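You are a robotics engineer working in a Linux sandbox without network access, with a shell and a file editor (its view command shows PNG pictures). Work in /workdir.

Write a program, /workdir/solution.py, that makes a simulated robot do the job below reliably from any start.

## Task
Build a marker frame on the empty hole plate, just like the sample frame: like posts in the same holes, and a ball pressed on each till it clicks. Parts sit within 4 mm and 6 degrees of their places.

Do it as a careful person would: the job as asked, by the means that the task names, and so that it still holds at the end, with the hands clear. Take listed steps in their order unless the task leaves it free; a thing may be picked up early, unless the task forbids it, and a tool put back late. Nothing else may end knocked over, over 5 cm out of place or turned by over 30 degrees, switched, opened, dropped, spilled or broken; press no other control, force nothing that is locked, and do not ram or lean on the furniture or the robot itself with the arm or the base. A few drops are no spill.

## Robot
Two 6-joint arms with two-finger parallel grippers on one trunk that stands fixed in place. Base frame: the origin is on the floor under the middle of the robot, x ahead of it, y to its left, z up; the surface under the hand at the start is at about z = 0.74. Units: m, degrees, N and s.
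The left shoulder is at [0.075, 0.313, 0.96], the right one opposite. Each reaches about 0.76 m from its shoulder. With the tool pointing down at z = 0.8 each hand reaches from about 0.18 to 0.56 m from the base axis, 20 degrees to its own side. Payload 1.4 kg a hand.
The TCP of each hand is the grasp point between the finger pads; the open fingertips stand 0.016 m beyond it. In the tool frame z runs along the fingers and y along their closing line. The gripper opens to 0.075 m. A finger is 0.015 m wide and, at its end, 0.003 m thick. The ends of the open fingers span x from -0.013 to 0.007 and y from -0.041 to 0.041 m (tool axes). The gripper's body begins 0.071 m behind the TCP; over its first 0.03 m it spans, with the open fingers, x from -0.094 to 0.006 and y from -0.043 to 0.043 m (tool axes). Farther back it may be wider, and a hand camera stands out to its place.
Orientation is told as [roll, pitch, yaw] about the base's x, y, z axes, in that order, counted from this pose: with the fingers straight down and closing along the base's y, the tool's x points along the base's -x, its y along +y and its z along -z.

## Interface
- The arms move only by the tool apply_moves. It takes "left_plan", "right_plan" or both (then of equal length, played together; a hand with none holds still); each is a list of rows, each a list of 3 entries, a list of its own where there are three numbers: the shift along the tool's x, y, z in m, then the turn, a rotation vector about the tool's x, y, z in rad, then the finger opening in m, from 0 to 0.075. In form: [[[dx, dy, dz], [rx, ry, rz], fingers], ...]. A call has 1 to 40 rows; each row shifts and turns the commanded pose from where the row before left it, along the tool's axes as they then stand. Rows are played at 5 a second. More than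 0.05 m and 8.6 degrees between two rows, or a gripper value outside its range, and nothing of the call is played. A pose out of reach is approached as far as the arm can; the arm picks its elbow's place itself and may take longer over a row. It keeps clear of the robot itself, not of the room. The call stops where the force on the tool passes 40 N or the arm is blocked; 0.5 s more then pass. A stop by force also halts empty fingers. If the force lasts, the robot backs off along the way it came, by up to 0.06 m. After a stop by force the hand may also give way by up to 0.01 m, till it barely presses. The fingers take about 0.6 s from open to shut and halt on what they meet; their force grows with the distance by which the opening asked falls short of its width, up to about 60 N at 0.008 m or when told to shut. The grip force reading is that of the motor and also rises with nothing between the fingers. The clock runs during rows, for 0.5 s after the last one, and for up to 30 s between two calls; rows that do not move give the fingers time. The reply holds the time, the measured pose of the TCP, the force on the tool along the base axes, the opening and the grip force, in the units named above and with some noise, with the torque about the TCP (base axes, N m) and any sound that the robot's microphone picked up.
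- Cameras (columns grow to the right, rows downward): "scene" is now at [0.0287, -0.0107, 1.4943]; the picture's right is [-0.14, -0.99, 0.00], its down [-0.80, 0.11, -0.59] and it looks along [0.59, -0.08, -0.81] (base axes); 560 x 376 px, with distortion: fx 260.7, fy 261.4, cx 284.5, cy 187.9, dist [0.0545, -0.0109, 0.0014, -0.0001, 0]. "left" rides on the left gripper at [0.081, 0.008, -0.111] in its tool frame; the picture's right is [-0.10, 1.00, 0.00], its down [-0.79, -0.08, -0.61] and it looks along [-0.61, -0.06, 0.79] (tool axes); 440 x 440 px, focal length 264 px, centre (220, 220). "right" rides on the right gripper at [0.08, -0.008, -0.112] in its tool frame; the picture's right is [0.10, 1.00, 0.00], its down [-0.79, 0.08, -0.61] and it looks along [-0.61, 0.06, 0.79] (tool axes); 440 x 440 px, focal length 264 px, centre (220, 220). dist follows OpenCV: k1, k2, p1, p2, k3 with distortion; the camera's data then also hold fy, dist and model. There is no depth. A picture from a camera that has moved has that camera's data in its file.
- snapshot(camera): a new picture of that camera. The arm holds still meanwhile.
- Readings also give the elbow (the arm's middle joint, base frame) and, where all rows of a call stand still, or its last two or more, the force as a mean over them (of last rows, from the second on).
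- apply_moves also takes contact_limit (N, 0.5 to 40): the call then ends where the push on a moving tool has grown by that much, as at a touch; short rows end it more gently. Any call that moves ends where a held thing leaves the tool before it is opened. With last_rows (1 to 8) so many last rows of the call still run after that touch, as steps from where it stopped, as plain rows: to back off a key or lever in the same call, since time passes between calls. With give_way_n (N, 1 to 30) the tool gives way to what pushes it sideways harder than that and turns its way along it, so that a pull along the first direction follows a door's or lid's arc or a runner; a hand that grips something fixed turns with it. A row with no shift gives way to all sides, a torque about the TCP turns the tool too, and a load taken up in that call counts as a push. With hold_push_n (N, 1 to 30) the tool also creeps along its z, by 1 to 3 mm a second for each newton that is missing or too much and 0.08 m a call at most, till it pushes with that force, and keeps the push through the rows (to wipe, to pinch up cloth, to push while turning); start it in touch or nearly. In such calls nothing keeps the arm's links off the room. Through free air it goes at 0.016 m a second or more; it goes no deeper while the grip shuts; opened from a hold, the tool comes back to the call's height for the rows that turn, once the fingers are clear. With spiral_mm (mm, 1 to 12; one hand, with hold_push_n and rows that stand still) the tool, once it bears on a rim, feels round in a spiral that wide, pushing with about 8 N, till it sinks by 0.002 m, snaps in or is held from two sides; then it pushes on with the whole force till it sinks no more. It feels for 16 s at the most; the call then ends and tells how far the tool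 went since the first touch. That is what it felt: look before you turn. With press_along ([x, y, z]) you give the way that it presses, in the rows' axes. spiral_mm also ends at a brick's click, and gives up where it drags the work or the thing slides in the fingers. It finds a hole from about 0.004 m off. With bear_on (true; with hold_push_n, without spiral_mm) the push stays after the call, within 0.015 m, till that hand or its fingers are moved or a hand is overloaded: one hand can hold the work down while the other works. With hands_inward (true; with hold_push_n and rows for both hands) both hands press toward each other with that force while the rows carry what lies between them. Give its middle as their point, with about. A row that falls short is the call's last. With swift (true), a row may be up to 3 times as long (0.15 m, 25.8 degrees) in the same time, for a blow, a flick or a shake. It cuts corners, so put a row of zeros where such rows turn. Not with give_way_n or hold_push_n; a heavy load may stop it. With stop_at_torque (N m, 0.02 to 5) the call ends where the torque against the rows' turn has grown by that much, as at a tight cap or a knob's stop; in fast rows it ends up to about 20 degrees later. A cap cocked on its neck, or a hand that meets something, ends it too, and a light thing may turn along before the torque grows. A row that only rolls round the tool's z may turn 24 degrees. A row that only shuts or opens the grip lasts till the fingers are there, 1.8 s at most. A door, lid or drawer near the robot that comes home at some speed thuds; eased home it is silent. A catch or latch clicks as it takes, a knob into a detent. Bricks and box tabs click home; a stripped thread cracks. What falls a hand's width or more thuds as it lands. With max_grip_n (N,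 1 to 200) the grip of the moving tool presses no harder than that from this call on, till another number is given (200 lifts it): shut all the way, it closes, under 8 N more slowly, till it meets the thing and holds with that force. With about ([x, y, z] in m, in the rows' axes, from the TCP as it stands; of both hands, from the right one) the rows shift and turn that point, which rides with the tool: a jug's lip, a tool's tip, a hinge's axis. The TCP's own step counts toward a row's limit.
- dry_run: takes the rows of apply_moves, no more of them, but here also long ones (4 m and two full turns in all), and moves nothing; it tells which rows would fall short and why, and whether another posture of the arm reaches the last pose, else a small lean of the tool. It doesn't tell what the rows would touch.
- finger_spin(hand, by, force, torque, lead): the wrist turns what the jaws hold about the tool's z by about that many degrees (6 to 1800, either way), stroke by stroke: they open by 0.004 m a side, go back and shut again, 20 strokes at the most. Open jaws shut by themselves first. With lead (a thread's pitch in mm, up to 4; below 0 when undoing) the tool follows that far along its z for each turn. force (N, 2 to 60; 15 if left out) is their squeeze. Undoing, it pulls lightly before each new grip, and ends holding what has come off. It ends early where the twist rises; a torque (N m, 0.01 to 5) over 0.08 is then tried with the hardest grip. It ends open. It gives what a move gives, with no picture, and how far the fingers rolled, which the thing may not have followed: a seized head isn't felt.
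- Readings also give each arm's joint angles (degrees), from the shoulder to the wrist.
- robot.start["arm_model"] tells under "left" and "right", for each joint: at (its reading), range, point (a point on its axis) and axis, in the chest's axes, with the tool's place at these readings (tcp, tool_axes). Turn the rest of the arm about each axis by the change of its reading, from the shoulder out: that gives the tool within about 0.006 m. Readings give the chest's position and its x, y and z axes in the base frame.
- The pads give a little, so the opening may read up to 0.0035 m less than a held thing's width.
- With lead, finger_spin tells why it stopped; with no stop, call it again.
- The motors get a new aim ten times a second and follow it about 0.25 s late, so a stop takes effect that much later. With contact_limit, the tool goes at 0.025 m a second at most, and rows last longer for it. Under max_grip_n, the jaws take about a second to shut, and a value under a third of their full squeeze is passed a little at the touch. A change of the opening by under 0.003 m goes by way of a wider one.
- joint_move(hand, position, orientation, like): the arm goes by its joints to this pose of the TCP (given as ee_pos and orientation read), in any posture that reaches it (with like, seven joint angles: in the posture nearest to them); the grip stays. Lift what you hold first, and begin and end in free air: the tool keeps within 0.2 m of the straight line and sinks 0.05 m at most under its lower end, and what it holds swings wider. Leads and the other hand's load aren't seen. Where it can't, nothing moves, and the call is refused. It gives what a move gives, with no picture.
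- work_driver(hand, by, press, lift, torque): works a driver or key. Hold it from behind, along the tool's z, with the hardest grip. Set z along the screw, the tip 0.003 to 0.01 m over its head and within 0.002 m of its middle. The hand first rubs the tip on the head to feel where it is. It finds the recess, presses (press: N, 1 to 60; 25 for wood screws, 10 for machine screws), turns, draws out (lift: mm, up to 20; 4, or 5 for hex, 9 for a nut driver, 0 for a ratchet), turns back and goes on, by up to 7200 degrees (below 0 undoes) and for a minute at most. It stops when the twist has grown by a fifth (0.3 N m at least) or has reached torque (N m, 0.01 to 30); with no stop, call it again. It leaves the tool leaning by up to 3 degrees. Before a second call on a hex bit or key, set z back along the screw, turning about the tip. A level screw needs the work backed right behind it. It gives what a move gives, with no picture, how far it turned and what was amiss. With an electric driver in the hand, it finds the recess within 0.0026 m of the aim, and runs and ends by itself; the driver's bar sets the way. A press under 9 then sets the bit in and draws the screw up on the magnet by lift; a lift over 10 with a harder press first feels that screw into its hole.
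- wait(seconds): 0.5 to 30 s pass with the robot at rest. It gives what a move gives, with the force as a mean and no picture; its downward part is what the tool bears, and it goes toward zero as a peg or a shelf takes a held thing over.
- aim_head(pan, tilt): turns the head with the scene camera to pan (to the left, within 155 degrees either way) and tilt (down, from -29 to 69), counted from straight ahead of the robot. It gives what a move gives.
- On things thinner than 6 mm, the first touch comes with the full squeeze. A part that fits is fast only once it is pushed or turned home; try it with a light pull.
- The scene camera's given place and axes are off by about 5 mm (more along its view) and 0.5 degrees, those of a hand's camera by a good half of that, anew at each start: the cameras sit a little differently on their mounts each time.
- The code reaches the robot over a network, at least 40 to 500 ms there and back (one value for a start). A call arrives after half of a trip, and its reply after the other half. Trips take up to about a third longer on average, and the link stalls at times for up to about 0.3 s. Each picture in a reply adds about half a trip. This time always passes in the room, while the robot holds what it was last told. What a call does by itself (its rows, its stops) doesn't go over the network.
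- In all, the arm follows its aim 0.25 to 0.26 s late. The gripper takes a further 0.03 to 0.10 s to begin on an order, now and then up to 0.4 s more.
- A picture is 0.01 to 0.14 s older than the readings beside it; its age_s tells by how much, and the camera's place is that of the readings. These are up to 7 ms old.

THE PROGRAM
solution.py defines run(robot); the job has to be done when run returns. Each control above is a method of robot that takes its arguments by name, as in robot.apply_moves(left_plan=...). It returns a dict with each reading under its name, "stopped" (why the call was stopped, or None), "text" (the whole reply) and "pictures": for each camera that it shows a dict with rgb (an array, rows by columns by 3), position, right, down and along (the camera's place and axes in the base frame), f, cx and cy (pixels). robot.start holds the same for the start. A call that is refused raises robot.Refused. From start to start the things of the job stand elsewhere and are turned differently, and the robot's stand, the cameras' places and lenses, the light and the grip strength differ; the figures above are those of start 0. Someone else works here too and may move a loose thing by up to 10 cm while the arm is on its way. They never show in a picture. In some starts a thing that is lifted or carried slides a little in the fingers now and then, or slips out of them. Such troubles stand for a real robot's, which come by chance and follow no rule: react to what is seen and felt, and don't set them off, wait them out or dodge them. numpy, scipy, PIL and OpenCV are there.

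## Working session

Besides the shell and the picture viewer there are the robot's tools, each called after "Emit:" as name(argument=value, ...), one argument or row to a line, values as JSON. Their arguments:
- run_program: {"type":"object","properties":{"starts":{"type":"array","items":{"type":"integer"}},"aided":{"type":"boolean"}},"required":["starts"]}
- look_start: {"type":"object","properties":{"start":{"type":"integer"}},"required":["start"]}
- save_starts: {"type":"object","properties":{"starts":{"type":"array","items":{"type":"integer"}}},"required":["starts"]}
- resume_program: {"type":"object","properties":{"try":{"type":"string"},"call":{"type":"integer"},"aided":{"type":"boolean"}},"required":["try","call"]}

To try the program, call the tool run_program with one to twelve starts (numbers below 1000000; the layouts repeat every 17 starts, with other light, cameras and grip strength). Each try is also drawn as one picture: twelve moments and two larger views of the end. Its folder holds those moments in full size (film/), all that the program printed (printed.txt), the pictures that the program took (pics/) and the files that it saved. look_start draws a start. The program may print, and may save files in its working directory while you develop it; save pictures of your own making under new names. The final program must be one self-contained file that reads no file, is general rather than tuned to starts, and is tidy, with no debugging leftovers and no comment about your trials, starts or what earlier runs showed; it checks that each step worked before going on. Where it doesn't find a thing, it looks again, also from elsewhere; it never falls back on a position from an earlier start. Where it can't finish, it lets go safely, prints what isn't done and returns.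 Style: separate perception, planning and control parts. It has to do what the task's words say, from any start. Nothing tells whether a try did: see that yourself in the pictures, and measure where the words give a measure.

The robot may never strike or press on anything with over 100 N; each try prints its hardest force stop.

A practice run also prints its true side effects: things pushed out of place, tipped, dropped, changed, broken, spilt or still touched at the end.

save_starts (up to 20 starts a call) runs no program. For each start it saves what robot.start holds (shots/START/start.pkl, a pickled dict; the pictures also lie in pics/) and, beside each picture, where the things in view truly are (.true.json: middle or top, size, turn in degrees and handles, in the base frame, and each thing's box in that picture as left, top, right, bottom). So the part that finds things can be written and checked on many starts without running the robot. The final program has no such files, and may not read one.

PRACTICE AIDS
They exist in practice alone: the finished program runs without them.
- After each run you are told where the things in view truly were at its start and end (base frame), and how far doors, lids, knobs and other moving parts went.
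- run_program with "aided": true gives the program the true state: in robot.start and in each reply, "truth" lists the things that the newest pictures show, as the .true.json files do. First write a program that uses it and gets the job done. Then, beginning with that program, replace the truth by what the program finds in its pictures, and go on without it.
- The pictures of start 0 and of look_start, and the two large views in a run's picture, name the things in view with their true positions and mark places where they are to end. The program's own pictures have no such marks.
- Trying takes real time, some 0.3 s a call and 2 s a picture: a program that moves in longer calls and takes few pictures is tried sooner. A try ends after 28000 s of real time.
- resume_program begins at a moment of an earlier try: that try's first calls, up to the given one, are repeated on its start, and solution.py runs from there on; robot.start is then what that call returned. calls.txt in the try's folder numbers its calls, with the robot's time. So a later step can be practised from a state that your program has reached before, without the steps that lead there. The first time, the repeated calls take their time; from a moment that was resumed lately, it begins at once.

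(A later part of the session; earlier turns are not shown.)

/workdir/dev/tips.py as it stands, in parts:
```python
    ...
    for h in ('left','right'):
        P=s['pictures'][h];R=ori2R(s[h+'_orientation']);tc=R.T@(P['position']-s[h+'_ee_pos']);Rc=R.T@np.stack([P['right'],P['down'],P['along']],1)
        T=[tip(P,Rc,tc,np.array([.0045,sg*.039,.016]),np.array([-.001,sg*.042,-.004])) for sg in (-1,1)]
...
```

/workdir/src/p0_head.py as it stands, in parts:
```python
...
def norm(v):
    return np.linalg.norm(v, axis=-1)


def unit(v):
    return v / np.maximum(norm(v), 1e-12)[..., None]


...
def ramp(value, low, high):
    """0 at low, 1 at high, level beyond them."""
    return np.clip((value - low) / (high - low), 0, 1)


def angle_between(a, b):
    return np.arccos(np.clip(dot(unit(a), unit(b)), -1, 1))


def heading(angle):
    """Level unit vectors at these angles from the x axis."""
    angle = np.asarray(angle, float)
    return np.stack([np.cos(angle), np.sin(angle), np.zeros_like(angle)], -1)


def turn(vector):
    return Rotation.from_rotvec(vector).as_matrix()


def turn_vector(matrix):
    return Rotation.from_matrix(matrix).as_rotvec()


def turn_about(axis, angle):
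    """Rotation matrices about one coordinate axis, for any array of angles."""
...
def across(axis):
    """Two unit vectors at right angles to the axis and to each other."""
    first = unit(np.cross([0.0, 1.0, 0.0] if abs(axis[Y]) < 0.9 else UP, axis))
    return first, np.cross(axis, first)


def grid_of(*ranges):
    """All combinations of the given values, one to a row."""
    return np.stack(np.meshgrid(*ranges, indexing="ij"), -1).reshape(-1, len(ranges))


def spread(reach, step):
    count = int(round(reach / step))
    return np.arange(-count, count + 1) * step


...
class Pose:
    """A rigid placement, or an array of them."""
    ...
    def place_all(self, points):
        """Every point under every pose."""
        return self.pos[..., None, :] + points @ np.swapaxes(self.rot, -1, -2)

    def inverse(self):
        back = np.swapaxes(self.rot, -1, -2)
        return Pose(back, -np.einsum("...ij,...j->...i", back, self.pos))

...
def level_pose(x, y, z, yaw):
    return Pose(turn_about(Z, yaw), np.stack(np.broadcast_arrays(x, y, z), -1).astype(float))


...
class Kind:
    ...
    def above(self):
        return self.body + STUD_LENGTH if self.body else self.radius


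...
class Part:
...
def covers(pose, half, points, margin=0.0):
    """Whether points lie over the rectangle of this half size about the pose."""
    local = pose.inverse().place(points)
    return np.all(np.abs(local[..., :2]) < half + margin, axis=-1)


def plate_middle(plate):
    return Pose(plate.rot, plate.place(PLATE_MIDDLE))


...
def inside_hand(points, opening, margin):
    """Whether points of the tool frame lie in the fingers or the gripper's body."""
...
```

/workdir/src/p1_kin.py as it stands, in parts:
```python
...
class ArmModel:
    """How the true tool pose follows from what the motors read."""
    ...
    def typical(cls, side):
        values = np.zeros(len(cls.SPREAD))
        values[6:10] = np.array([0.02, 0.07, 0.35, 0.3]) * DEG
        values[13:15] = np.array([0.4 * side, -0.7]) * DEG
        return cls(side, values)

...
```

```bash
cd /workdir/src; cat > p2_see.py <<'E'
# =============================================================================
# Perception: pictures
# =============================================================================

TABLE_COLOUR = np.array([0.85, 1.0, 0.86])   # under white light, green set to 1


def table_colour(rgb):
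    """The table's colour in a picture, or None if too little of it shows."""
    r, g, b = np.moveaxis(rgb.astype(np.float32), -1, 0)
    green = (g > 0.535 * (r + b)) & (g > r) & (g > b) & (g > 60)
    return np.median(rgb[green], axis=0) if green.sum() > 4000 else None


def camera_pose(picture):
    axes = np.stack([picture["right"], picture["down"], picture["along"]], 1)
    return Pose(Rotation.from_matrix(axes).as_matrix(), np.array(picture["position"], float))


def sample(image, pixels, outside=0.0):
    """Interpolated values of an image at any array of (column, row) places."""
    flat = np.nan_to_num(pixels.reshape(-1, 2), nan=-9).astype(np.float32)
    width = 1024
    padded = np.zeros((-(-max(len(flat), 1) // width) * width, 2), np.float32)
    padded[:len(flat)] = flat
    values = cv2.remap(image, padded.reshape(-1, width, 2), None, cv2.INTER_LINEAR,
                       borderMode=cv2.BORDER_CONSTANT, borderValue=(outside,) * 3)
    return values.reshape(len(padded), -1)[:len(flat)].reshape(pixels.shape[:-1] + image.shape[2:])


class View:
    """A white-balanced picture with its camera, and the hand if that is in it."""

    def __init__(self, picture, camera, table, tool=None, opening=None):
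        self.camera, self.tool, self.opening = camera, tool, opening
        self.focal = np.array([picture["f"], picture.get("fy", picture["f"])])
        self.centre = np.array([picture["cx"], picture["cy"]]) - 0.5
        self.distortion = np.array(picture.get("dist", np.zeros(5)), float)
        self.rgb = (picture["rgb"] * (TABLE_COLOUR / table)).astype(np.float32)
        self.size = np.array(self.rgb.shape[1::-1])

    @property
    def eye(self):
        return self.camera.pos

    def project(self, points):
        local = (points - self.eye) @ self.camera.rot
        flat = local[..., :2] / np.maximum(local[..., 2:], 1e-3)
        if self.distortion.any():
            k1, k2, p1, p2, k3 = self.distortion
            x, y = flat[..., 0], flat[..., 1]
            r2 = np.minimum(x * x + y * y, 4.0)
            radial = 1 + r2 * (k1 + r2 * (k2 + r2 * k3))
            flat = np.stack([x * radial + 2 * p1 * x * y + p2 * (r2 + 2 * x * x),
                             y * radial + 2 * p2 * x * y + p1 * (r2 + 2 * y * y)], -1)
        return flat * self.focal + self.centre

    def rays(self, pixels):
        flat = ((pixels - self.centre) / self.focal).reshape(-1, 1, 2)
        flat = cv2.undistortPoints(flat, np.eye(3), self.distortion).reshape(pixels.shape)
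        return unit(np.concatenate([flat, np.ones_like(flat[..., :1])], -1)) @ self.camera.rot.T

    def at_height(self, points, z):
        """Where the lines of sight through these points come to height z."""
        rays = points - self.eye
        return self.eye + rays * ((z - self.eye[Z]) / np.minimum(rays[..., Z], -1e-4))[..., None]

    def shows(self, points, margin=1.5 * MM):
        """Whether points are in the picture and not behind the hand."""
        pixels = self.project(points)
        shown = np.all((pixels > 3) & (pixels < self.size - 4), axis=-1)
        if self.tool is not None:
            to_tool = self.tool.inverse()
            eye = to_tool.place(self.eye)
            rays = to_tool.place(points) - eye
            depths = np.minimum(np.arange(0.06, 0.175, 0.0025), norm(rays)[..., None])
            along = eye + unit(rays)[..., None, :] * depths[..., None]
            shown &= ~inside_hand(along, self.opening, margin).any(-1)
        return shown

    @cached_property
    def likeness(self):
        """For each colour that matters, how much every pixel looks like it (0 to 1)."""
        r, g, b = np.moveaxis(self.rgb, -1, 0)
        light = (r + g + b) / 3
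        hue = (g - b) / np.maximum(r - b, 0.05)
        warmth = (r - b) / np.maximum(light, 0.2)
        greenness = (g - (r + b) / 2) / np.maximum(light, 0.2)
        maps = {
            "red": ramp(r - g, 0.08, 0.28) * ramp(hue, 0.42, 0.28),
            "orange": ramp(r - b, 0.4, 0.8) * ramp(hue, 0.2, 0.3) * ramp(hue, 0.65, 0.55),
            "yellow": ramp(np.minimum(r, g) - b, 0.22, 0.42) * ramp(hue, 0.48, 0.6)
            * ramp(warmth, 0.35, 0.6),
            "blue": ramp(b - r, 0.12, 0.35),
            "beige": ramp(warmth, 0.07, 0.13) * ramp(greenness, 0.1, 0.06) * ramp(light, 0.7, 0.95),
            "pale": ramp(greenness, 0.125, 0.06) * ramp(np.abs(warmth), 0.15, 0.08)
            * ramp(light, 0.45, 0.65),
            "green": ramp(greenness, 0.07, 0.12) * ramp(np.abs(warmth), 0.3, 0.15)
            * ramp(light, 0.3, 0.45),
            "dark": ramp(self.rgb.max(-1), 0.6, 0.35),
        }
        return {name: image.astype(np.float32) for name, image in maps.items()}

    @cached_property
    def contrast(self):
        """Linear colour mixes, in which an edge of that colour keeps its exact place."""
        r, g, b = np.moveaxis(self.rgb, -1, 0)
        light = (r + g + b) / 3
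        return {"red": r - g, "yellow": (r + g) / 2 - b, "blue": b - r, "dark": -light,
                "white": self.rgb.min(-1),
                "any": np.stack([light, r + b - 2 * g, 1.2 * (r - b)], -1)}


class Chart:
    """A picture redrawn on a level plane, as if seen from straight above."""

    def __init__(self, view, low, high, cell, z):
        self.low, self.cell = np.array(low[:2]), cell
        xs, ys = np.meshgrid(np.arange(low[X], high[X], cell), np.arange(low[Y], high[Y], cell))
        self.points = np.stack([xs, ys, np.full_like(xs, z)], -1)
        self.pixels = view.project(self.points)
        step = 1 if view.tool is None else 4
        shown = view.shows(self.points[::step, ::step], 3 * MM).astype(np.float32)
        self.shown = cv2.resize(shown, xs.shape[::-1], interpolation=cv2.INTER_LINEAR)

    def draw(self, image):
        return sample(image, self.pixels)

    def read(self, drawing, points):
        return sample(drawing, (points[..., :2] - self.low) / self.cell)

    def offsets(self, reach):
        """The (x, y) places of the cells of a square filter."""
        steps = spread(reach, self.cell)
        return np.stack(np.meshgrid(steps, steps), -1)


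def contrast_filter(inside, outside):
    return (inside / inside.sum() - outside / outside.sum()).astype(np.float32)


# =============================================================================
# Perception: plates, holders and clutter
# =============================================================================

def find_rectangles(chart, drawing, half, count, least):
    """Level poses (yaw up to a half turn) of the best matching rectangles."""
    offsets = chart.offsets(norm(half) + 12 * MM)
    yaws = np.arange(0, 180, 3) * DEG
    scores = []
    for yaw in yaws:
        beyond = np.max(np.abs(offsets @ turn_about(Z, yaw)[:2, :2]) - half, axis=-1)
        kernel = contrast_filter((beyond < 0) & (beyond > -20 * MM), (beyond > 0) & (beyond < 10 * MM))
        scores.append(cv2.filter2D(drawing, -1, kernel))
    best, yaw_index = np.max(scores, axis=0), np.argmax(scores, axis=0)
    found = []
    while len(found) < count and best.max() > least:
        cell = np.unravel_index(best.argmax(), best.shape)
        found.append(level_pose(*chart.points[cell], yaws[yaw_index[cell]]))
        best[norm(chart.points - chart.points[cell]) < 1.8 * half.min()] = 0
    return found


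def ring_response(view, chart):
    distance = norm(chart.offsets(13 * MM))
    kernel = contrast_filter(np.abs(distance - RING_RADIUS) < 1.3 * MM,
                             (distance < 4 * MM) | (np.abs(distance - 11.5 * MM) < 1.3 * MM))
    return cv2.filter2D(chart.draw(view.contrast["white"]), -1, kernel) * chart.shown


def search_plate(view, guess, reach, swing):
    """The level pose near the guess that best explains rings, outline and corner mark.

    Returns it with its score and, for each hole, the nearest ring and its strength.
    """
    span = reach + 0.15
    chart = Chart(view, guess.pos - span, guess.pos + span, 1.5 * MM, PLATE_Z)
    rings = ring_response(view, chart)
    rings = np.clip(rings / max(np.percentile(rings, 99.95), 0.05), 0, 1).astype(np.float32)
    soft_rings = cv2.GaussianBlur(cv2.dilate(rings, np.ones((5, 5))), (0, 0), 1.5)
    mark = cv2.GaussianBlur(chart.draw(view.likeness["orange"]), (0, 0), 3)
    dark = (chart.draw(view.likeness["dark"]) - 0.5) * chart.shown

    steps = grid_of(spread(reach, 3 * MM), spread(reach, 3 * MM), spread(swing, 1.5 * DEG))
    poses = level_pose(guess.pos[X] + steps[:, 0], guess.pos[Y] + steps[:, 1], PLATE_Z,
                       guess.yaw + steps[:, 2])
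    border = np.array([[x, y, 0] for x in (-1, -0.5, 0, 0.5, 1) for y in (-1, -0.33, 0.33, 1)
                       if 1 in (abs(x), abs(y))])
    inner = PLATE_MIDDLE + border * [*(PLATE_HALF - 6 * MM), 0]
    scores = (chart.read(soft_rings, poses.place_all(HOLES)).sum(-1)
              + 4 * chart.read(mark, poses.place(CORNER_MARK))
              + 8 * chart.read(dark, poses.place_all(inner)).mean(-1))
    pose = poses[scores.argmax()]

    around = np.pad(grid_of(*[spread(7 * MM, 0.5 * MM)] * 2), ((0, 0), (0, 1)))
    places = pose.place(HOLES)[:, None] + around
    strength = chart.read(rings, places)
    return pose, scores.max(), places[np.arange(len(HOLES)), strength.argmax(1)], strength.max(1)


def nudged(pose, change):
    return Pose(turn(change[3:]) @ pose.rot, pose.pos + change[:3])


@dataclass(frozen=True)
class PlateSight:
    """A plate as one picture shows it, with the covariance of (shift, turn)."""
    pose: Pose
    covariance: np.ndarray
    rings: int


def track_plate(view, guess):
    """Fit the plate's full pose to its white rings, from a guess a few mm off."""
    doubt = np.repeat([6 * MM, 1 * DEG], 3)
    spokes = np.tile(heading(np.arange(20) * 18 * DEG), (len(HOLES), 1))
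    hole_of = np.repeat(np.arange(len(HOLES)), 20)
    on_ring = HOLES[hole_of] + spokes * RING_RADIUS
    shown = view.shows(guess.place(on_ring), 2.5 * MM)
    change = np.zeros(6)
    for reach in (4.5 * MM, 3.2 * MM, 2.6 * MM):
        pose = nudged(guess, change * doubt)
        steps = np.linspace(-reach, reach, 25)
        profile = sample(view.contrast["white"], view.project(
            pose.place(on_ring[:, None] + spokes[:, None] * steps[:, None])))
        floor = np.maximum(profile[:, :3].min(1), profile[:, -3:].min(1))
        height = profile.max(1) - floor
        good = shown & (floor < 0.65) & (height > 0.2)
        if good.sum() < 20:
            return None
        weight = np.clip(profile - (floor + 0.4 * height)[:, None], 0, None)[good]
        ridge = on_ring[good] + spokes[good] * (weight @ steps / weight.sum(1))[:, None]
        seen = view.project(pose.place(ridge))
        tangent = view.project(pose.place(ridge + np.cross(UP, spokes[good]) * 1e-4)) - seen
        normal = unit(tangent[:, ::-1] * [1, -1])

        def misfit(values):
            pixels = view.project(nudged(guess, values * doubt).place(on_ring[good]))
            return np.concatenate([dot(pixels - seen, normal) / 0.25, values])

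        fit = least_squares(misfit, change, loss="soft_l1")
        change = fit.x
    agreeing = np.bincount(hole_of[good][np.abs(fit.fun[:-6]) < 2], minlength=len(HOLES))
    rings = int(np.sum(agreeing >= 8))
    if rings < 3 or agreeing.sum() < 0.7 * good.sum():
        return None
    covariance = np.linalg.inv(fit.jac.T @ fit.jac) * np.outer(doubt, doubt)
    return PlateSight(nudged(guess, change * doubt), covariance, rings)


def locate_plate(view, guess, reach):
    """The plate's pose in a hand camera's picture, when the guess may be far off."""
    pose, score, rings, strength = search_plate(view, guess, reach, 9 * DEG)
    clear = strength > 0.35
    if clear.sum() < 4 or score < 5:
        return None
    doubt = np.repeat([15 * MM, 4 * DEG], 3)
    seen = view.project(rings[clear])

    def misfit(values):
        pixels = view.project(nudged(pose, values * doubt).place(HOLES[clear]))
        return np.concatenate([(pixels - seen).ravel() / 0.7, values])

    change = least_squares(misfit, np.zeros(6), loss="soft_l1").x
    return track_plate(view, nudged(pose, change * doubt))


def find_plates(view):
    """Rough poses of the hole plates in the head camera's picture, the clearest first."""
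    chart = Chart(view, *WORK_AREA, 4 * MM, (TABLE_Z + PLATE_Z) / 2)
    found = []
    for middle in find_rectangles(chart, chart.draw(view.likeness["dark"]), PLATE_HALF, 4, 0.35):
        tries = []
        for yaw in (middle.yaw, middle.yaw + np.pi):
            pos = middle.pos - turn_about(Z, yaw) @ PLATE_MIDDLE
            tries.append(search_plate(view, level_pose(*pos, yaw), 12 * MM, 6 * DEG)[:2])
        found.append(max(tries, key=lambda result: result[1]))
    return [pose for pose, score in sorted(found, key=lambda result: -result[1]) if score > 8][:2]


def find_holders(view):
    chart = Chart(view, *WORK_AREA, 3 * MM, TABLE_Z + 12 * MM)
    return find_rectangles(chart, chart.draw(view.likeness["beige"]), HOLDER_HALF, 2, 0.45)


def find_bulky_things(view):
    """Pose and half size of each large coloured patch: labels, and clutter on the table."""
    chart = Chart(view, WORK_AREA[0], WORK_AREA[1] + [0, 0.1], 3 * MM, TABLE_Z)
    found = []
    for colour in ("red", "yellow", "blue"):
        mask = (chart.draw(view.likeness[colour]) > 0.3).astype(np.uint8)
        mask = cv2.morphologyEx(mask, cv2.MORPH_CLOSE, np.ones((5, 5)))
        mask = cv2.morphologyEx(mask, cv2.MORPH_OPEN, np.ones((8, 8)))
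        for contour in cv2.findContours(mask, cv2.RETR_EXTERNAL, cv2.CHAIN_APPROX_SIMPLE)[0]:
            middle, size, angle = cv2.minAreaRect(contour)
            half = np.array(size) * chart.cell / 2
            if half.prod() > (20 * MM) ** 2:
                place = chart.low + np.array(middle) * chart.cell
                found.append((level_pose(*place, TABLE_Z, angle * DEG), half))
    return found


# =============================================================================
# Perception: posts, balls and fingertips
# =============================================================================

def silhouette_scores(view, kind, middles, axes, likeness):
    """For many placements of a part: its colour within the outline, less that round it."""
    rays = unit(middles - view.eye)
    slant = dot(axes, rays)[:, None]
    lengthwise = unit(axes - rays * slant + 1e-6)
    crosswise = np.cross(rays, lengthwise) * kind.radius
    if kind is BALL:
        half_length = kind.radius
        circle = heading(np.arange(10) * 36 * DEG)[:, :2]
        inside, outside = np.vstack([0.3 * circle[::2], 0.75 * circle]), 1.35 * circle
    else:
        half_length = kind.body / 2 * np.sqrt(1 - slant ** 2) + kind.radius * np.abs(slant)
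        inside = grid_of(np.linspace(-0.8, 0.8, 6), [-0.55, 0, 0.55])
        outside = np.vstack([grid_of([-0.5, 0, 0.5], [-1.6, 1.6]), grid_of([-1.25, 1.25], [-0.4, 0.4])])

    def mean_at(pattern):
        points = (middles[:, None] + (lengthwise * half_length)[:, None] * pattern[:, :1]
                  + crosswise[:, None] * pattern[:, 1:])
        return sample(likeness, view.project(points)).mean(1)

    return mean_at(inside) - 0.6 * mean_at(outside)


def spot_part(view, kind, seed, reach, step, support, likeness):
    """The best scoring way for a part to stand or lie near the line of sight through seed."""
    if kind is BALL:
        ways = [(UP, BALL.below)]
    else:
        ways = [(UP, None)] + [(axis, kind.radius) for axis in heading(np.arange(0, 180, 12) * DEG)]
    shifts = np.pad(grid_of(*[spread(reach, step)] * 2), ((0, 0), (0, 1)))
    best = (-1.0, None)
    for axis, lift in ways:
        z = support(kind, view.at_height(seed, PLATE_Z + kind.body / 2))
        z = max(z, TABLE_Z + kind.below) + kind.body / 2 if lift is None else z + lift
        middles = view.at_height(seed, z) + shifts
        scores = silhouette_scores(view, kind, middles, np.broadcast_to(axis, middles.shape), likeness)
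        score = scores.max() + (0.1 if axis is UP and kind is not BALL else 0.0)
        if score > best[0]:
            best = (score, Part(kind, middles[scores.argmax()] - axis * kind.body / 2, axis))
    return best


def paint_out(view, likeness, part, grow):
    """Remove a part's outline from a colour map, so that it is not found again."""
    ends = view.project(np.array([part.origin, part.at(part.kind.body)]))
    depth = dot(part.middle - view.eye, view.camera.rot[:, Z])
    width = 2 * part.kind.radius * view.focal[0] / max(depth, 0.05) + 2 * grow
    start, end = (tuple(int(v) for v in np.clip(np.round(16 * p), -1e5, 1e5)) for p in ends)
    cv2.line(likeness, start, end, 0.0, int(np.ceil(width)), cv2.LINE_8, 4)


def spot_parts(view, kind, area, support, known=()):
    """All parts of a kind over a rectangle of the table, other than those known."""
    likeness = view.likeness[kind.colour].copy()
    for part in known:
        if part.kind is kind:
            paint_out(view, likeness, part, 1.5)
    chart = Chart(view, *area, 2 * MM, PLATE_Z + kind.body / 2)
    blur = 0.6 * kind.radius / chart.cell
    untried = chart.shown.copy()
    found = []
    for _ in range(40):
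        drawing = chart.draw(likeness)
        blobs = (cv2.GaussianBlur(drawing, (0, 0), blur)
                 - cv2.GaussianBlur(drawing, (0, 0), 3 * blur)) * untried
        if blobs.max() < 0.17:
            break
        seed = chart.points[np.unravel_index(blobs.argmax(), blobs.shape)]
        score, part = spot_part(view, kind, seed, 8 * MM + kind.body / 2, 1.5 * MM, support, likeness)
        untried[norm(chart.points - seed) < 2 * kind.radius] = 0
        if score > 0.45:
            found.append((score, part))
            paint_out(view, likeness, part, 1.5)
    return found


def arc(centre, radius, toward, sideways, angles):
    """Points and tangents of a circle, the angles counted from the direction toward."""
    cos, sin = np.cos(angles)[:, None], np.sin(angles)[:, None]
    return centre + radius * (cos * toward + sin * sideways), cos * sideways - sin * toward


def cylinder_outline(eye, part, low, high, radius):
    """The two sides of a cylinder on the part's axis, and a maker of arcs round it."""
    offset = eye - part.origin
    level = offset - dot(offset, part.axis) * part.axis
    toward = unit(level + 1e-9)
    sideways = np.cross(part.axis, toward)
    edge = np.arccos(min(radius / norm(level), 0.9))
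    heights = np.linspace(low + 2 * MM, high - 2 * MM, 4 + int((high - low) / (8 * MM)))
    feet = arc(part.origin, radius, toward, sideways, np.array([-edge, edge]))[0]
    points = (feet[:, None] + heights[:, None] * part.axis).reshape(-1, 3)

    def rim(height, far, angles, rim_radius=radius):
        return arc(part.at(height), rim_radius, -toward if far else toward, sideways,
                   np.array(angles) * DEG)

    return (points, np.broadcast_to(part.axis, points.shape)), rim


def outline(eye, part, viewpoint):
    """The edges of a part as (contrast, points, tangents, a point on their bright side).

    Which edges there are follows from viewpoint, the eye's height along the part's axis.
    """
    kind = part.kind
    whole, flanks = np.linspace(-65, 65, 11), [-70, -56, -42, 42, 56, 70]
    if kind is BALL:
        ray = part.origin - eye
        shrink = kind.radius / norm(ray)
        limb = arc(part.origin - unit(ray) * kind.radius * shrink,
                   kind.radius * np.sqrt(1 - shrink ** 2), *across(unit(ray)),
                   np.arange(40) * 9 * DEG)
        neck = -np.sqrt(kind.radius ** 2 - SOCKET_RADIUS ** 2)
        sides, rim = cylinder_outline(eye, part, -kind.below, neck, SOCKET_RADIUS)
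        inner = part.at((neck - kind.below) / 2)
        return [("any", *limb, part.origin), ("dark", *sides, inner),
                ("dark", *rim(-kind.below, viewpoint < -kind.below, whole), inner),
                ("dark", *rim(neck, False, whole[2:-2]), part.at(-2 * kind.below))]
    sides, rim = cylinder_outline(eye, part, 0, kind.body, kind.radius)
    over, under = viewpoint > kind.body, viewpoint < 0
    pieces = [(*sides, part.middle),
              (*rim(0, under, flanks if under else whole), part.middle),
              (*rim(kind.body, over, flanks if over else whole), part.middle)]
    if viewpoint > kind.body + 0.3 * norm(eye - part.origin):
        pieces.append((*rim(kind.body, False, [-50, -25, 0, 25, 50], STUD_RADIUS), part.at(-kind.body)))
    return [(kind.colour, *piece) for piece in pieces]


def clear_of_itself(eye, part, contrast, points):
    """Whether points of a ball's outline are not hidden by its own sphere or socket."""
    if part.kind is not BALL:
        return np.ones(len(points), bool)
    offsets = points - part.origin
    if contrast == "any":
        return angle_between(offsets, -part.axis) > 44 * DEG
    rays = unit(points - eye)
    behind = dot(offsets, rays)
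    return (behind < -1 * MM) | (norm(offsets - rays * behind[:, None]) > BALL.radius + 1.2 * MM)


def find_edges(view, contrast, pixels, normals, reach):
    """Along each normal: how far off the strongest fitting edge lies, and if there is one."""
    steps = spread(reach + 1.5, 0.25)
    profile = sample(view.contrast[contrast], pixels[:, None] + normals[:, None] * steps[:, None])
    fall = profile[:, :-4] - profile[:, 4:]
    energy = norm(fall) if contrast == "any" else np.maximum(fall, 0)
    steps = steps[2:-2]
    peak = np.argmax(energy * np.exp(-0.5 * (steps / (reach + 0.5)) ** 2) * (np.abs(steps) <= reach), 1)
    strength = energy[np.arange(len(peak)), peak]
    weight = (np.clip(energy - 0.5 * strength[:, None], 0, None) + 1e-9) \
        * (np.abs(steps - steps[peak][:, None]) <= 1.5)
    found = strength > (0.035 if contrast == "any" else 0.07)
    if contrast == "dark":
        within = pixels + normals * (steps[peak][:, None] - 2)
        found &= sample(view.likeness["dark"], within) > 0.6
    return weight @ steps / weight.sum(1), found


@dataclass(frozen=True)
class Doubt:
    """How far a guess may be off: across, sideways and along its axis, and in two leans."""
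    shift: tuple
    lean: tuple


def fit_part(view, guess, doubt, sideways=None, start=None, reaches=(4, 2.5, 1.5)):
    """Fit a part's outline to the picture.  Returns it and the share of edges that agree."""
    sideways = across(guess.axis)[0] if sideways is None else sideways
    forth = unit(np.cross(sideways, guess.axis))
    frame = np.array([forth, np.cross(guess.axis, forth), guess.axis])
    shift, lean = np.array(doubt.shift), np.array(doubt.lean)
    viewpoint = dot(view.eye - guess.origin, guess.axis)

    def placed(values):
        return Part(guess.kind, guess.origin + (values[:3] * shift) @ frame,
                    unit(guess.axis + (values[3:5] * lean) @ frame[:2]))

    values = np.zeros(6)
    if start is not None:
        values[:3] = frame @ (start.origin - guess.origin) / shift
        values[3:5] = frame[:2] @ start.axis / max(dot(start.axis, guess.axis), 0.3) / lean
    for reach in reaches:
        part = placed(values)
        seen, normals, usable, found = [], [], [], []
        for contrast, points, tangents, inner in outline(view.eye, part, viewpoint):
            pixels = view.project(points)
            normal = unit((view.project(points + 1e-4 * tangents) - pixels)[:, ::-1] * [1, -1])
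            normal *= np.sign(dot(normal, pixels - view.project(inner)))[:, None]
            offset, there = find_edges(view, contrast, pixels, normal, reach)
            seen.append(pixels + normal * offset[:, None])
            normals.append(normal)
            found.append(there)
            shown = view.shows(points, 1.2 * MM) & clear_of_itself(view.eye, part, contrast, points)
            usable.append(shown & (there | (contrast != "dark")))
        seen, normals, usable, found = map(np.concatenate, (seen, normals, usable, found))
        good = usable & found
        if good.sum() < 6:
            return guess, 0.0

        def gaps(trial):
            points = np.vstack([piece[1] for piece in outline(view.eye, placed(trial), viewpoint)])
            return dot(view.project(points[good]) - seen[good], normals[good]) + 0.12 * trial[5]

        def misfit(trial):
            gap = gaps(trial)
            softened = gap / (1 + (gap / (0.35 * reach)) ** 2) ** 0.4
            return np.concatenate([softened / (0.2 * np.sqrt(good.sum() / 8)), trial])

        values = least_squares(misfit, values, diff_step=None, method="lm").x
    return placed(values), np.sum(np.abs(gaps(values)) < 0.7) / usable.sum()


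def socket_axis(view, middle, plates):
    """A ball's axis, from where its black socket shows; and how plainly it shows."""
    ray = unit(middle - view.eye)
    first, second = across(ray)
    offsets = grid_of(*[spread(23 * MM, 1 * MM)] * 2)
    points = middle + offsets @ np.array([first, second])
    known = view.shows(points)
    on_ball = norm(offsets) < BALL.radius
    for plate in plates:
        for z in (TABLE_Z, PLATE_Z):
            known &= on_ball | ~covers(plate_middle(plate), PLATE_HALF, view.at_height(points, z), 3 * MM)
    evidence = (sample(view.likeness["dark"], view.project(points)) - 0.5) * known

    tilt, yaw = grid_of(np.array([30, 45, 60, 73, 85, 100, 120, 145, 170]), np.arange(0, 360, 6)).T * DEG
    tilt, yaw = np.r_[0, tilt], np.r_[0, yaw]
    axes = heading(yaw) * np.sin(tilt)[:, None] + UP * np.cos(tilt)[:, None]
    pointing = -axes @ np.array([first, second]).T
    sine, cosine = norm(pointing)[:, None], (axes @ ray)[:, None]
    along = unit(pointing) @ offsets.T
    aside = (unit(pointing)[:, ::-1] * [1, -1]) @ offsets.T
    bulge = np.abs(cosine) * np.sqrt(np.maximum(SOCKET_RADIUS ** 2 - aside ** 2, 0))
    socket = ((np.abs(aside) < SOCKET_RADIUS) & (along > 10 * MM * sine - bulge)
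              & (along < BALL.below * sine + bulge) & (~on_ball | (cosine > 0)))
    scores = socket @ evidence + 12 * (tilt == 0) + 4 * np.isclose(tilt, LYING_BALL_TILT)
    best = scores.argmax()
    return axes[best], scores[best]


def stud_end_first(view, post):
    """Turn a lying post's axis so that it runs from the broad foot to the thin stud."""
    def stub_width(end, outward):
        sideways = unit(np.cross(outward, end - view.eye))
        along, aside = np.meshgrid(np.linspace(7, 14, 8) * MM, spread(9 * MM, 0.5 * MM))
        points = end + along[..., None] * outward + aside[..., None] * sideways
        colours = sample(view.contrast["any"], view.project(points))
        ground = np.linspace(colours[:3].mean(0), colours[-3:].mean(0), len(colours))
        return np.mean(np.minimum(norm(colours - ground), 0.15) * (np.abs(aside) < 4.5 * MM))

    top = post.at(post.kind.body)
    if stub_width(post.origin, -post.axis) >= stub_width(top, post.axis):
        return post
    return Part(post.kind, top, -post.axis)


def colour_cover(view, part):
    """The share of a post's body or a ball that shows its colour; NaN if it is hidden."""
    ray = unit(part.middle - view.eye)
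    sideways = unit(np.cross(part.axis, ray)) * part.kind.radius
    lengthwise = np.cross(ray, sideways) if part.kind is BALL else part.axis * part.kind.body / 2
    pattern = grid_of(np.linspace(-0.7, 0.7, 7), [-0.4, 0, 0.4])
    points = part.middle + pattern @ np.array([lengthwise, sideways])
    shown = view.shows(points)
    if shown.mean() < 0.6:
        return np.nan
    return sample(view.likeness[part.kind.colour], view.project(points[shown])).mean()


def find_fingertip(view, sign):
    """The pixel of one fingertip in front of the plain table, or None."""
    tip = FINGER_TIP * [1, sign, 1] + [0, sign * view.opening / 2, 0]
    expected, root = view.project(view.tool.place(np.array([tip, tip + np.array([-5.5, 3 * sign, -20]) * MM])))
    forth = unit(expected - root)
    aside = forth[::-1] * [-1, 1]
    along, side = np.arange(-32, 24, 0.25), np.arange(-22, 22, 0.25)
    patch = sample(view.rgb, expected + along[:, None, None] * forth + side[:, None] * aside)[..., 1]
    finger, table = np.percentile(patch, 3), np.median(patch[-40:])
    labels = cv2.connectedComponents((patch < (finger + table) / 2).astype(np.uint8))[1]
    if table < 0.6 or not labels[0].any():
        return None
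    rows, columns = np.nonzero(labels == np.bincount(labels[0][labels[0] > 0]).argmax())
    end = rows > rows.max() - 12
    if not 140 < end.sum() < 330 or rows.max() > len(along) - 16:
        return None
    return (expected + forth * (along[0] + 0.25 * (rows[end].mean() + 5))
            + aside * (side[0] + 0.25 * columns[end].mean()))


def camera_shift(view):
    """How far a hand's camera sits from its given place (tool frame), by the fingertips."""
    pixels = [find_fingertip(view, sign) for sign in (-1, 1)]
    if any(pixel is None for pixel in pixels):
        return None
    rays = view.rays(np.array(pixels)) @ view.tool.rot
    span = np.array([0, view.opening + 2 * FINGER_TIP[Y], 0])
    depths = np.linalg.lstsq(np.stack([-rays[0], rays[1]], 1), span, rcond=None)[0]
    tips = rays * depths[:, None]
    shift = FINGER_TIP * [1, 0, 1] - tips.mean(0) - view.tool.inverse().place(view.eye)
    return shift if norm(tips[1] - tips[0] - span) < 1 * MM and norm(shift) < 14 * MM else None


# =============================================================================
# Perception: the arms' true poses
# =============================================================================

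class Calibration:
    """A Kalman filter over both arms' errors and the plate's place, fed by plate sights."""
    SIGHT_NOISE = np.diag(np.repeat([0.6 * MM, 0.12 * DEG], 3) ** 2)

    def __init__(self):
        size = len(ArmModel.SPREAD)
        self.slots = {side: slice(i * size, (i + 1) * size) for i, side in enumerate(SIDES.values())}
        self.state = np.concatenate([ArmModel.typical(side).values for side in self.slots] + [np.zeros(3)])
        self.covariance = np.diag(np.concatenate([ArmModel.SPREAD] * 2 + [np.ones(3)]) ** 2)
        self.models = {}
        self._publish()

    def _publish(self):
        self.models = {side: ArmModel(side, self.state[slot].copy()) for side, slot in self.slots.items()}

    @staticmethod
    def _plate_of(state):
        return level_pose(state[-3], state[-2], PLATE_Z, state[-1])

    @property
    def plate(self):
        return self._plate_of(self.state)

    def place_plate(self, pose, shift=10 * MM, swing=1.5 * DEG):
        """Start afresh from a rough pose of the plate."""
        self.state[-3:] = pose.pos[X], pose.pos[Y], pose.yaw
        self.covariance[-3:, :] = self.covariance[:, -3:] = 0
        self.loosen_plate(shift, swing)

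    def loosen_plate(self, shift, swing):
        self.covariance[-3:, -3:] += np.diag([shift, shift, swing]) ** 2

    def learn(self, side, q, tool, sight):
        """Take in a sight of the plate, made with joints q while the tool was thought at tool."""
        plate_in_tool = tool.inverse() @ sight.pose

        def misfit(state):
            seen = ArmModel(side, state[self.slots[side]]).pose(q) @ plate_in_tool
            plate = self._plate_of(state)
            return np.concatenate([seen.pos - plate.pos, turn_vector(seen.rot @ plate.rot.T)])

        def slopes(state):
            here = misfit(state)
            return here, np.array([misfit(state + step) - here for step in 1e-6 * np.eye(len(state))]).T / 1e-6

        noise = sight.covariance + self.SIGHT_NOISE
        error, slope = slopes(self.state)
        if error @ np.linalg.solve(slope @ self.covariance @ slope.T + noise, error) > 30:
            self.loosen_plate(30 * MM, 10 * DEG)
        state = self.state
        for _ in range(2):
            gain = self.covariance @ slope.T @ np.linalg.inv(slope @ self.covariance @ slope.T + noise)
            state = self.state - gain @ (error + slope @ (self.state - state))
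            error, slope = slopes(state)
        keep = np.eye(len(state)) - gain @ slope
        self.covariance = keep @ self.covariance @ keep.T + gain @ noise @ gain.T
        self.state = state
        self._publish()


E
cd ..; cat > dev/build.sh <<'E'
#!/bin/bash
cd /workdir; cat src/p*.py > dev/main.py
E
chmod +x dev/build.sh; dev/build.sh; cat > dev/t_scene.py <<'E'
import sys,pickle,json,time;sys.path.insert(0,'/workdir/dev')
from main import *
np.set_printoptions(precision=1,suppress=True,linewidth=200)
for i in map(int,sys.argv[1:]):
    s=pickle.load(open(f'shots/{i}/start.pkl','rb'));P=s['pictures']['scene'];T=json.load(open(f'shots/{i}/pics/000_scene.true.json'))['things']
    t0=time.time();v=View(P,camera_pose(P),table_colour(P['rgb']))
    pl=find_plates(v);ho=find_holders(v);bu=find_bulky_things(v)
    print(i,'plates',[(np.round(plate_middle(p).pos[:2],3).tolist(),round(p.yaw/DEG)) for p in pl],T[0]['centre'],T[0]['yaw'],'holders',[(np.round(p.pos[:2],3).tolist(),round(p.yaw/DEG)) for p in ho],'bulk',[(np.round(p.pos[:2],2).tolist(),(h*1000).round().tolist()) for p,h in bu],round(time.time()-t0,1))
    def support(kind,p): return TABLE_Z+((0.012 if kind is BALL else 0.02) if any(covers(h,HOLDER_HALF,p) for h in ho) else 0)
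    o=''
    for k in POSTS+(BALL,):
        for sc,p in spot_parts(v,k,WORK_AREA,support):
            if any(covers(plate_middle(q),PLATE_HALF,p.origin,0.06) for q in pl if q.pos[0]>0.7):continue
            e=[(norm(np.array(t['centre'][:2])-p.middle[:2])*1000) for t in T if t['name'].endswith(k.name)]
            o+=f"{k.name[0]}{'' if p.upright else 'L'}:{sc:.2f}/{min(e+[999]):.0f} "
    print('   ',o,len(T)-3,round(time.time()-t0,1))
E
python3 dev/t_scene.py 0 8 10 14 15 16
```

```text
0 plates [([0.502, 0.048], -36), ([0.775, 0.172], -74)] [0.501, 0.048, 0.75] -36.0 holders [([0.522, -0.191], 90), ([0.504, 0.256], 93)] bulk [([0.78, 0.01], [25.0, 50.0]), ([0.8, 0.58], [52.0, 135.0])] 0.8
    s:0.80/1 s:0.90/3 m:0.96/2 m:0.90/2 m:0.72/392 m:0.79/376 l:0.85/5 l:0.80/8 lL:0.70/331 lL:0.71/342 lL:0.70/362 lL:0.70/383 lL:0.70/403 lL:0.70/424 lL:0.69/453 lL:0.68/483 l:0.72/485 l:0.80/492 b:0.98/4 b:0.98/4 b:0.98/2 b:0.98/4 b:0.98/2 b:0.63/479 b:0.95/4 b:0.73/554 b:0.53/414 b:0.60/438 b:0.54/390 b:0.49/324 b:0.52/368 b:0.46/184 b:0.54/313 b:0.55/305 b:0.46/202  12 5.2
8 plates [([0.55, -0.039], -92), ([0.779, 0.001], -78)] [0.546, -0.042, 0.75] -91.0 holders [([0.501, 0.19], 57)] bulk [([0.77, -0.17], [25.0, 51.0]), ([0.8, 0.55], [75.0, 134.0])] 0.7
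    s:0.84/8 s:0.83/7 m:0.90/6 m:0.89/7 m:0.75/455 m:0.82/430 l:0.73/10 l:0.73/4 lL:0.65/371 l:0.86/421 l:0.79/384 l:0.80/360 l:0.76/354 l:0.75/369 l:0.71/399 l:0.70/435 l:0.69/471 l:0.74/514 l:0.68/543 l:0.79/584 l:0.79/500 l:0.80/465 l:0.79/453 l:0.80/451 l:0.64/406 b:0.99/3 b:0.98/3 b:0.95/4 b:0.78/401 b:0.77/465 b:0.57/334 b:0.65/343 b:0.57/334 b:0.54/195 b:0.63/203 b:0.67/189 b:0.65/188 b:0.65/192 b:0.68/249 b:0.69/232 b:0.48/33 b:0.63/218 b:0.79/226 b:0.61/256 b:0.73/263 b:0.69/272 b:0.71/299 b:0.62/304 b:0.69/343 b:0.70/333 b:0.68/381 b:0.49/237  12 6.7
10 plates [([0.485, 0.071], 93), ([0.775, 0.153], -95)] [0.485, 0.077, 0.75] 93.0 holders [([0.513, -0.14], 99), ([0.453, 0.298], 60)] bulk [([0.72, 0.01], [46.0, 22.0]), ([0.79, 0.6], [33.0, 136.0])] 0.7
    s:0.82/5 s:0.78/5 m:0.93/5 m:0.90/5 mL:0.70/413 mL:0.64/393 l:0.73/7 l:0.71/5 lL:0.69/360 lL:0.72/374 lL:0.69/398 lL:0.69/422 lL:0.67/445 b:0.98/5 b:0.99/4 b:0.97/7 b:0.97/5 b:0.91/5 b:0.98/3 b:0.65/408 b:0.66/346 b:0.60/354 b:0.63/373 b:0.52/323 b:0.63/338 b:0.65/370 b:0.48/287 b:0.62/289 b:0.56/290 b:0.53/324 b:0.61/316 b:0.56/414 b:0.59/434 b:0.73/393 b:0.62/310 b:0.54/430 b:0.54/464 b:0.51/346 b:0.46/523 b:0.51/489 b:0.45/160 b:0.53/303 b:0.51/88 b:0.48/125  12 4.1
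14 plates [([0.554, -0.09], -90), ([0.744, -0.031], -82)] [0.553, -0.088, 0.75] -89.0 holders [([0.543, 0.175], 105)] bulk [([0.73, -0.19], [25.0, 48.0]), ([0.8, 0.51], [139.0, 92.0])] 0.8
    s:0.58/4 s:0.53/5 m:0.80/3 m:0.81/2 m:0.70/433 l:0.72/6 l:0.70/3 l:0.77/342 lL:0.67/371 l:0.67/259 l:0.78/251 l:0.72/276 l:0.77/297 l:0.72/334 l:0.72/375 l:0.78/422 lL:0.61/311 l:0.72/347 l:0.84/339 l:0.78/372 l:0.78/399 l:0.76/442 l:0.75/482 l:0.76/443 l:0.79/442 l:0.76/472 l:0.76/487 l:0.69/535 b:0.89/412 b:0.95/3 b:0.86/2 b:0.84/2 b:0.81/340 b:0.64/698 b:0.83/2 b:0.61/10 b:0.59/362 b:0.61/305 b:0.55/236 b:0.61/233 b:0.60/255 b:0.64/314 b:0.54/344 b:0.61/238 b:0.69/241 b:0.58/264 b:0.68/278 b:0.60/287 b:0.72/316 b:0.49/50 b:0.52/266  11 7.2
15 plates [([0.487, 0.063], 30), ([0.787, 0.157], -98)] [0.494, 0.068, 0.75] 31.0 holders [([0.516, -0.143], 90), ([0.486, 0.274], 90)] bulk [([0.73, 0.02], [50.0, 25.0]), ([0.79, 0.59], [34.0, 143.0])] 0.7
    s:0.80/4 s:0.86/7 m:0.91/9 m:0.91/5 mL:0.81/372 mL:0.87/391 l:0.79/4 l:0.79/2 lL:0.72/339 lL:0.73/352 lL:0.70/371 lL:0.69/389 lL:0.69/407 lL:0.70/431 lL:0.70/453 lL:0.74/483 b:0.99/5 b:0.98/8 b:0.98/8 b:0.94/8 b:0.97/8 b:0.62/305 b:0.59/298 b:0.68/7 b:0.61/362 b:0.63/384 b:0.58/418 b:0.55/297 b:0.62/308 b:0.60/315 b:0.62/332 b:0.57/292 b:0.63/291 b:0.60/293 b:0.63/294 b:0.57/350 b:0.66/371 b:0.58/383 b:0.56/399 b:0.51/628 b:0.58/651 b:0.53/592 b:0.58/568 b:0.58/540 b:0.61/516 b:0.62/443 b:0.53/297 b:0.50/678 b:0.54/395  12 4.7
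16 plates [([0.529, 0.017], -90), ([0.779, -0.01], -84)] [0.534, 0.016, 0.75] -90.0 holders [([0.516, -0.239], 90), ([0.51, 0.235], 90)] bulk [([0.76, -0.17], [46.0, 27.0]), ([0.79, 0.55], [80.0, 138.0])] 0.7
    s:0.81/4 s:0.76/6 m:0.92/6 m:0.91/7 m:0.69/498 l:0.81/3 l:0.75/1 lL:0.67/293 l:0.83/334 lL:0.71/299 lL:0.69/325 lL:0.70/383 lL:0.70/350 l:0.76/372 lL:0.71/368 l:0.80/391 l:0.80/404 lL:0.80/395 lL:0.72/427 lL:0.66/450 l:0.73/464 l:0.71/452 l:0.80/460 l:0.79/475 l:0.80/479 l:0.89/469 b:0.93/8 b:0.91/7 b:0.89/9 b:0.92/8 b:0.93/7 b:0.92/8 b:0.77/344 b:0.59/322 b:0.53/318 b:0.71/319 b:0.55/302 b:0.59/302 b:0.59/307 b:0.61/314 b:0.68/315 b:0.52/326 b:0.60/339 b:0.61/348 b:0.62/365 b:0.62/385 b:0.59/385 b:0.59/369 b:0.60/421 b:0.61/438 b:0.57/459 b:0.59/493 b:0.58/518 b:0.59/623 b:0.61/650 b:0.53/577 b:0.59/540 b:0.58/599 b:0.56/673 b:0.55/356  12 6.8
```

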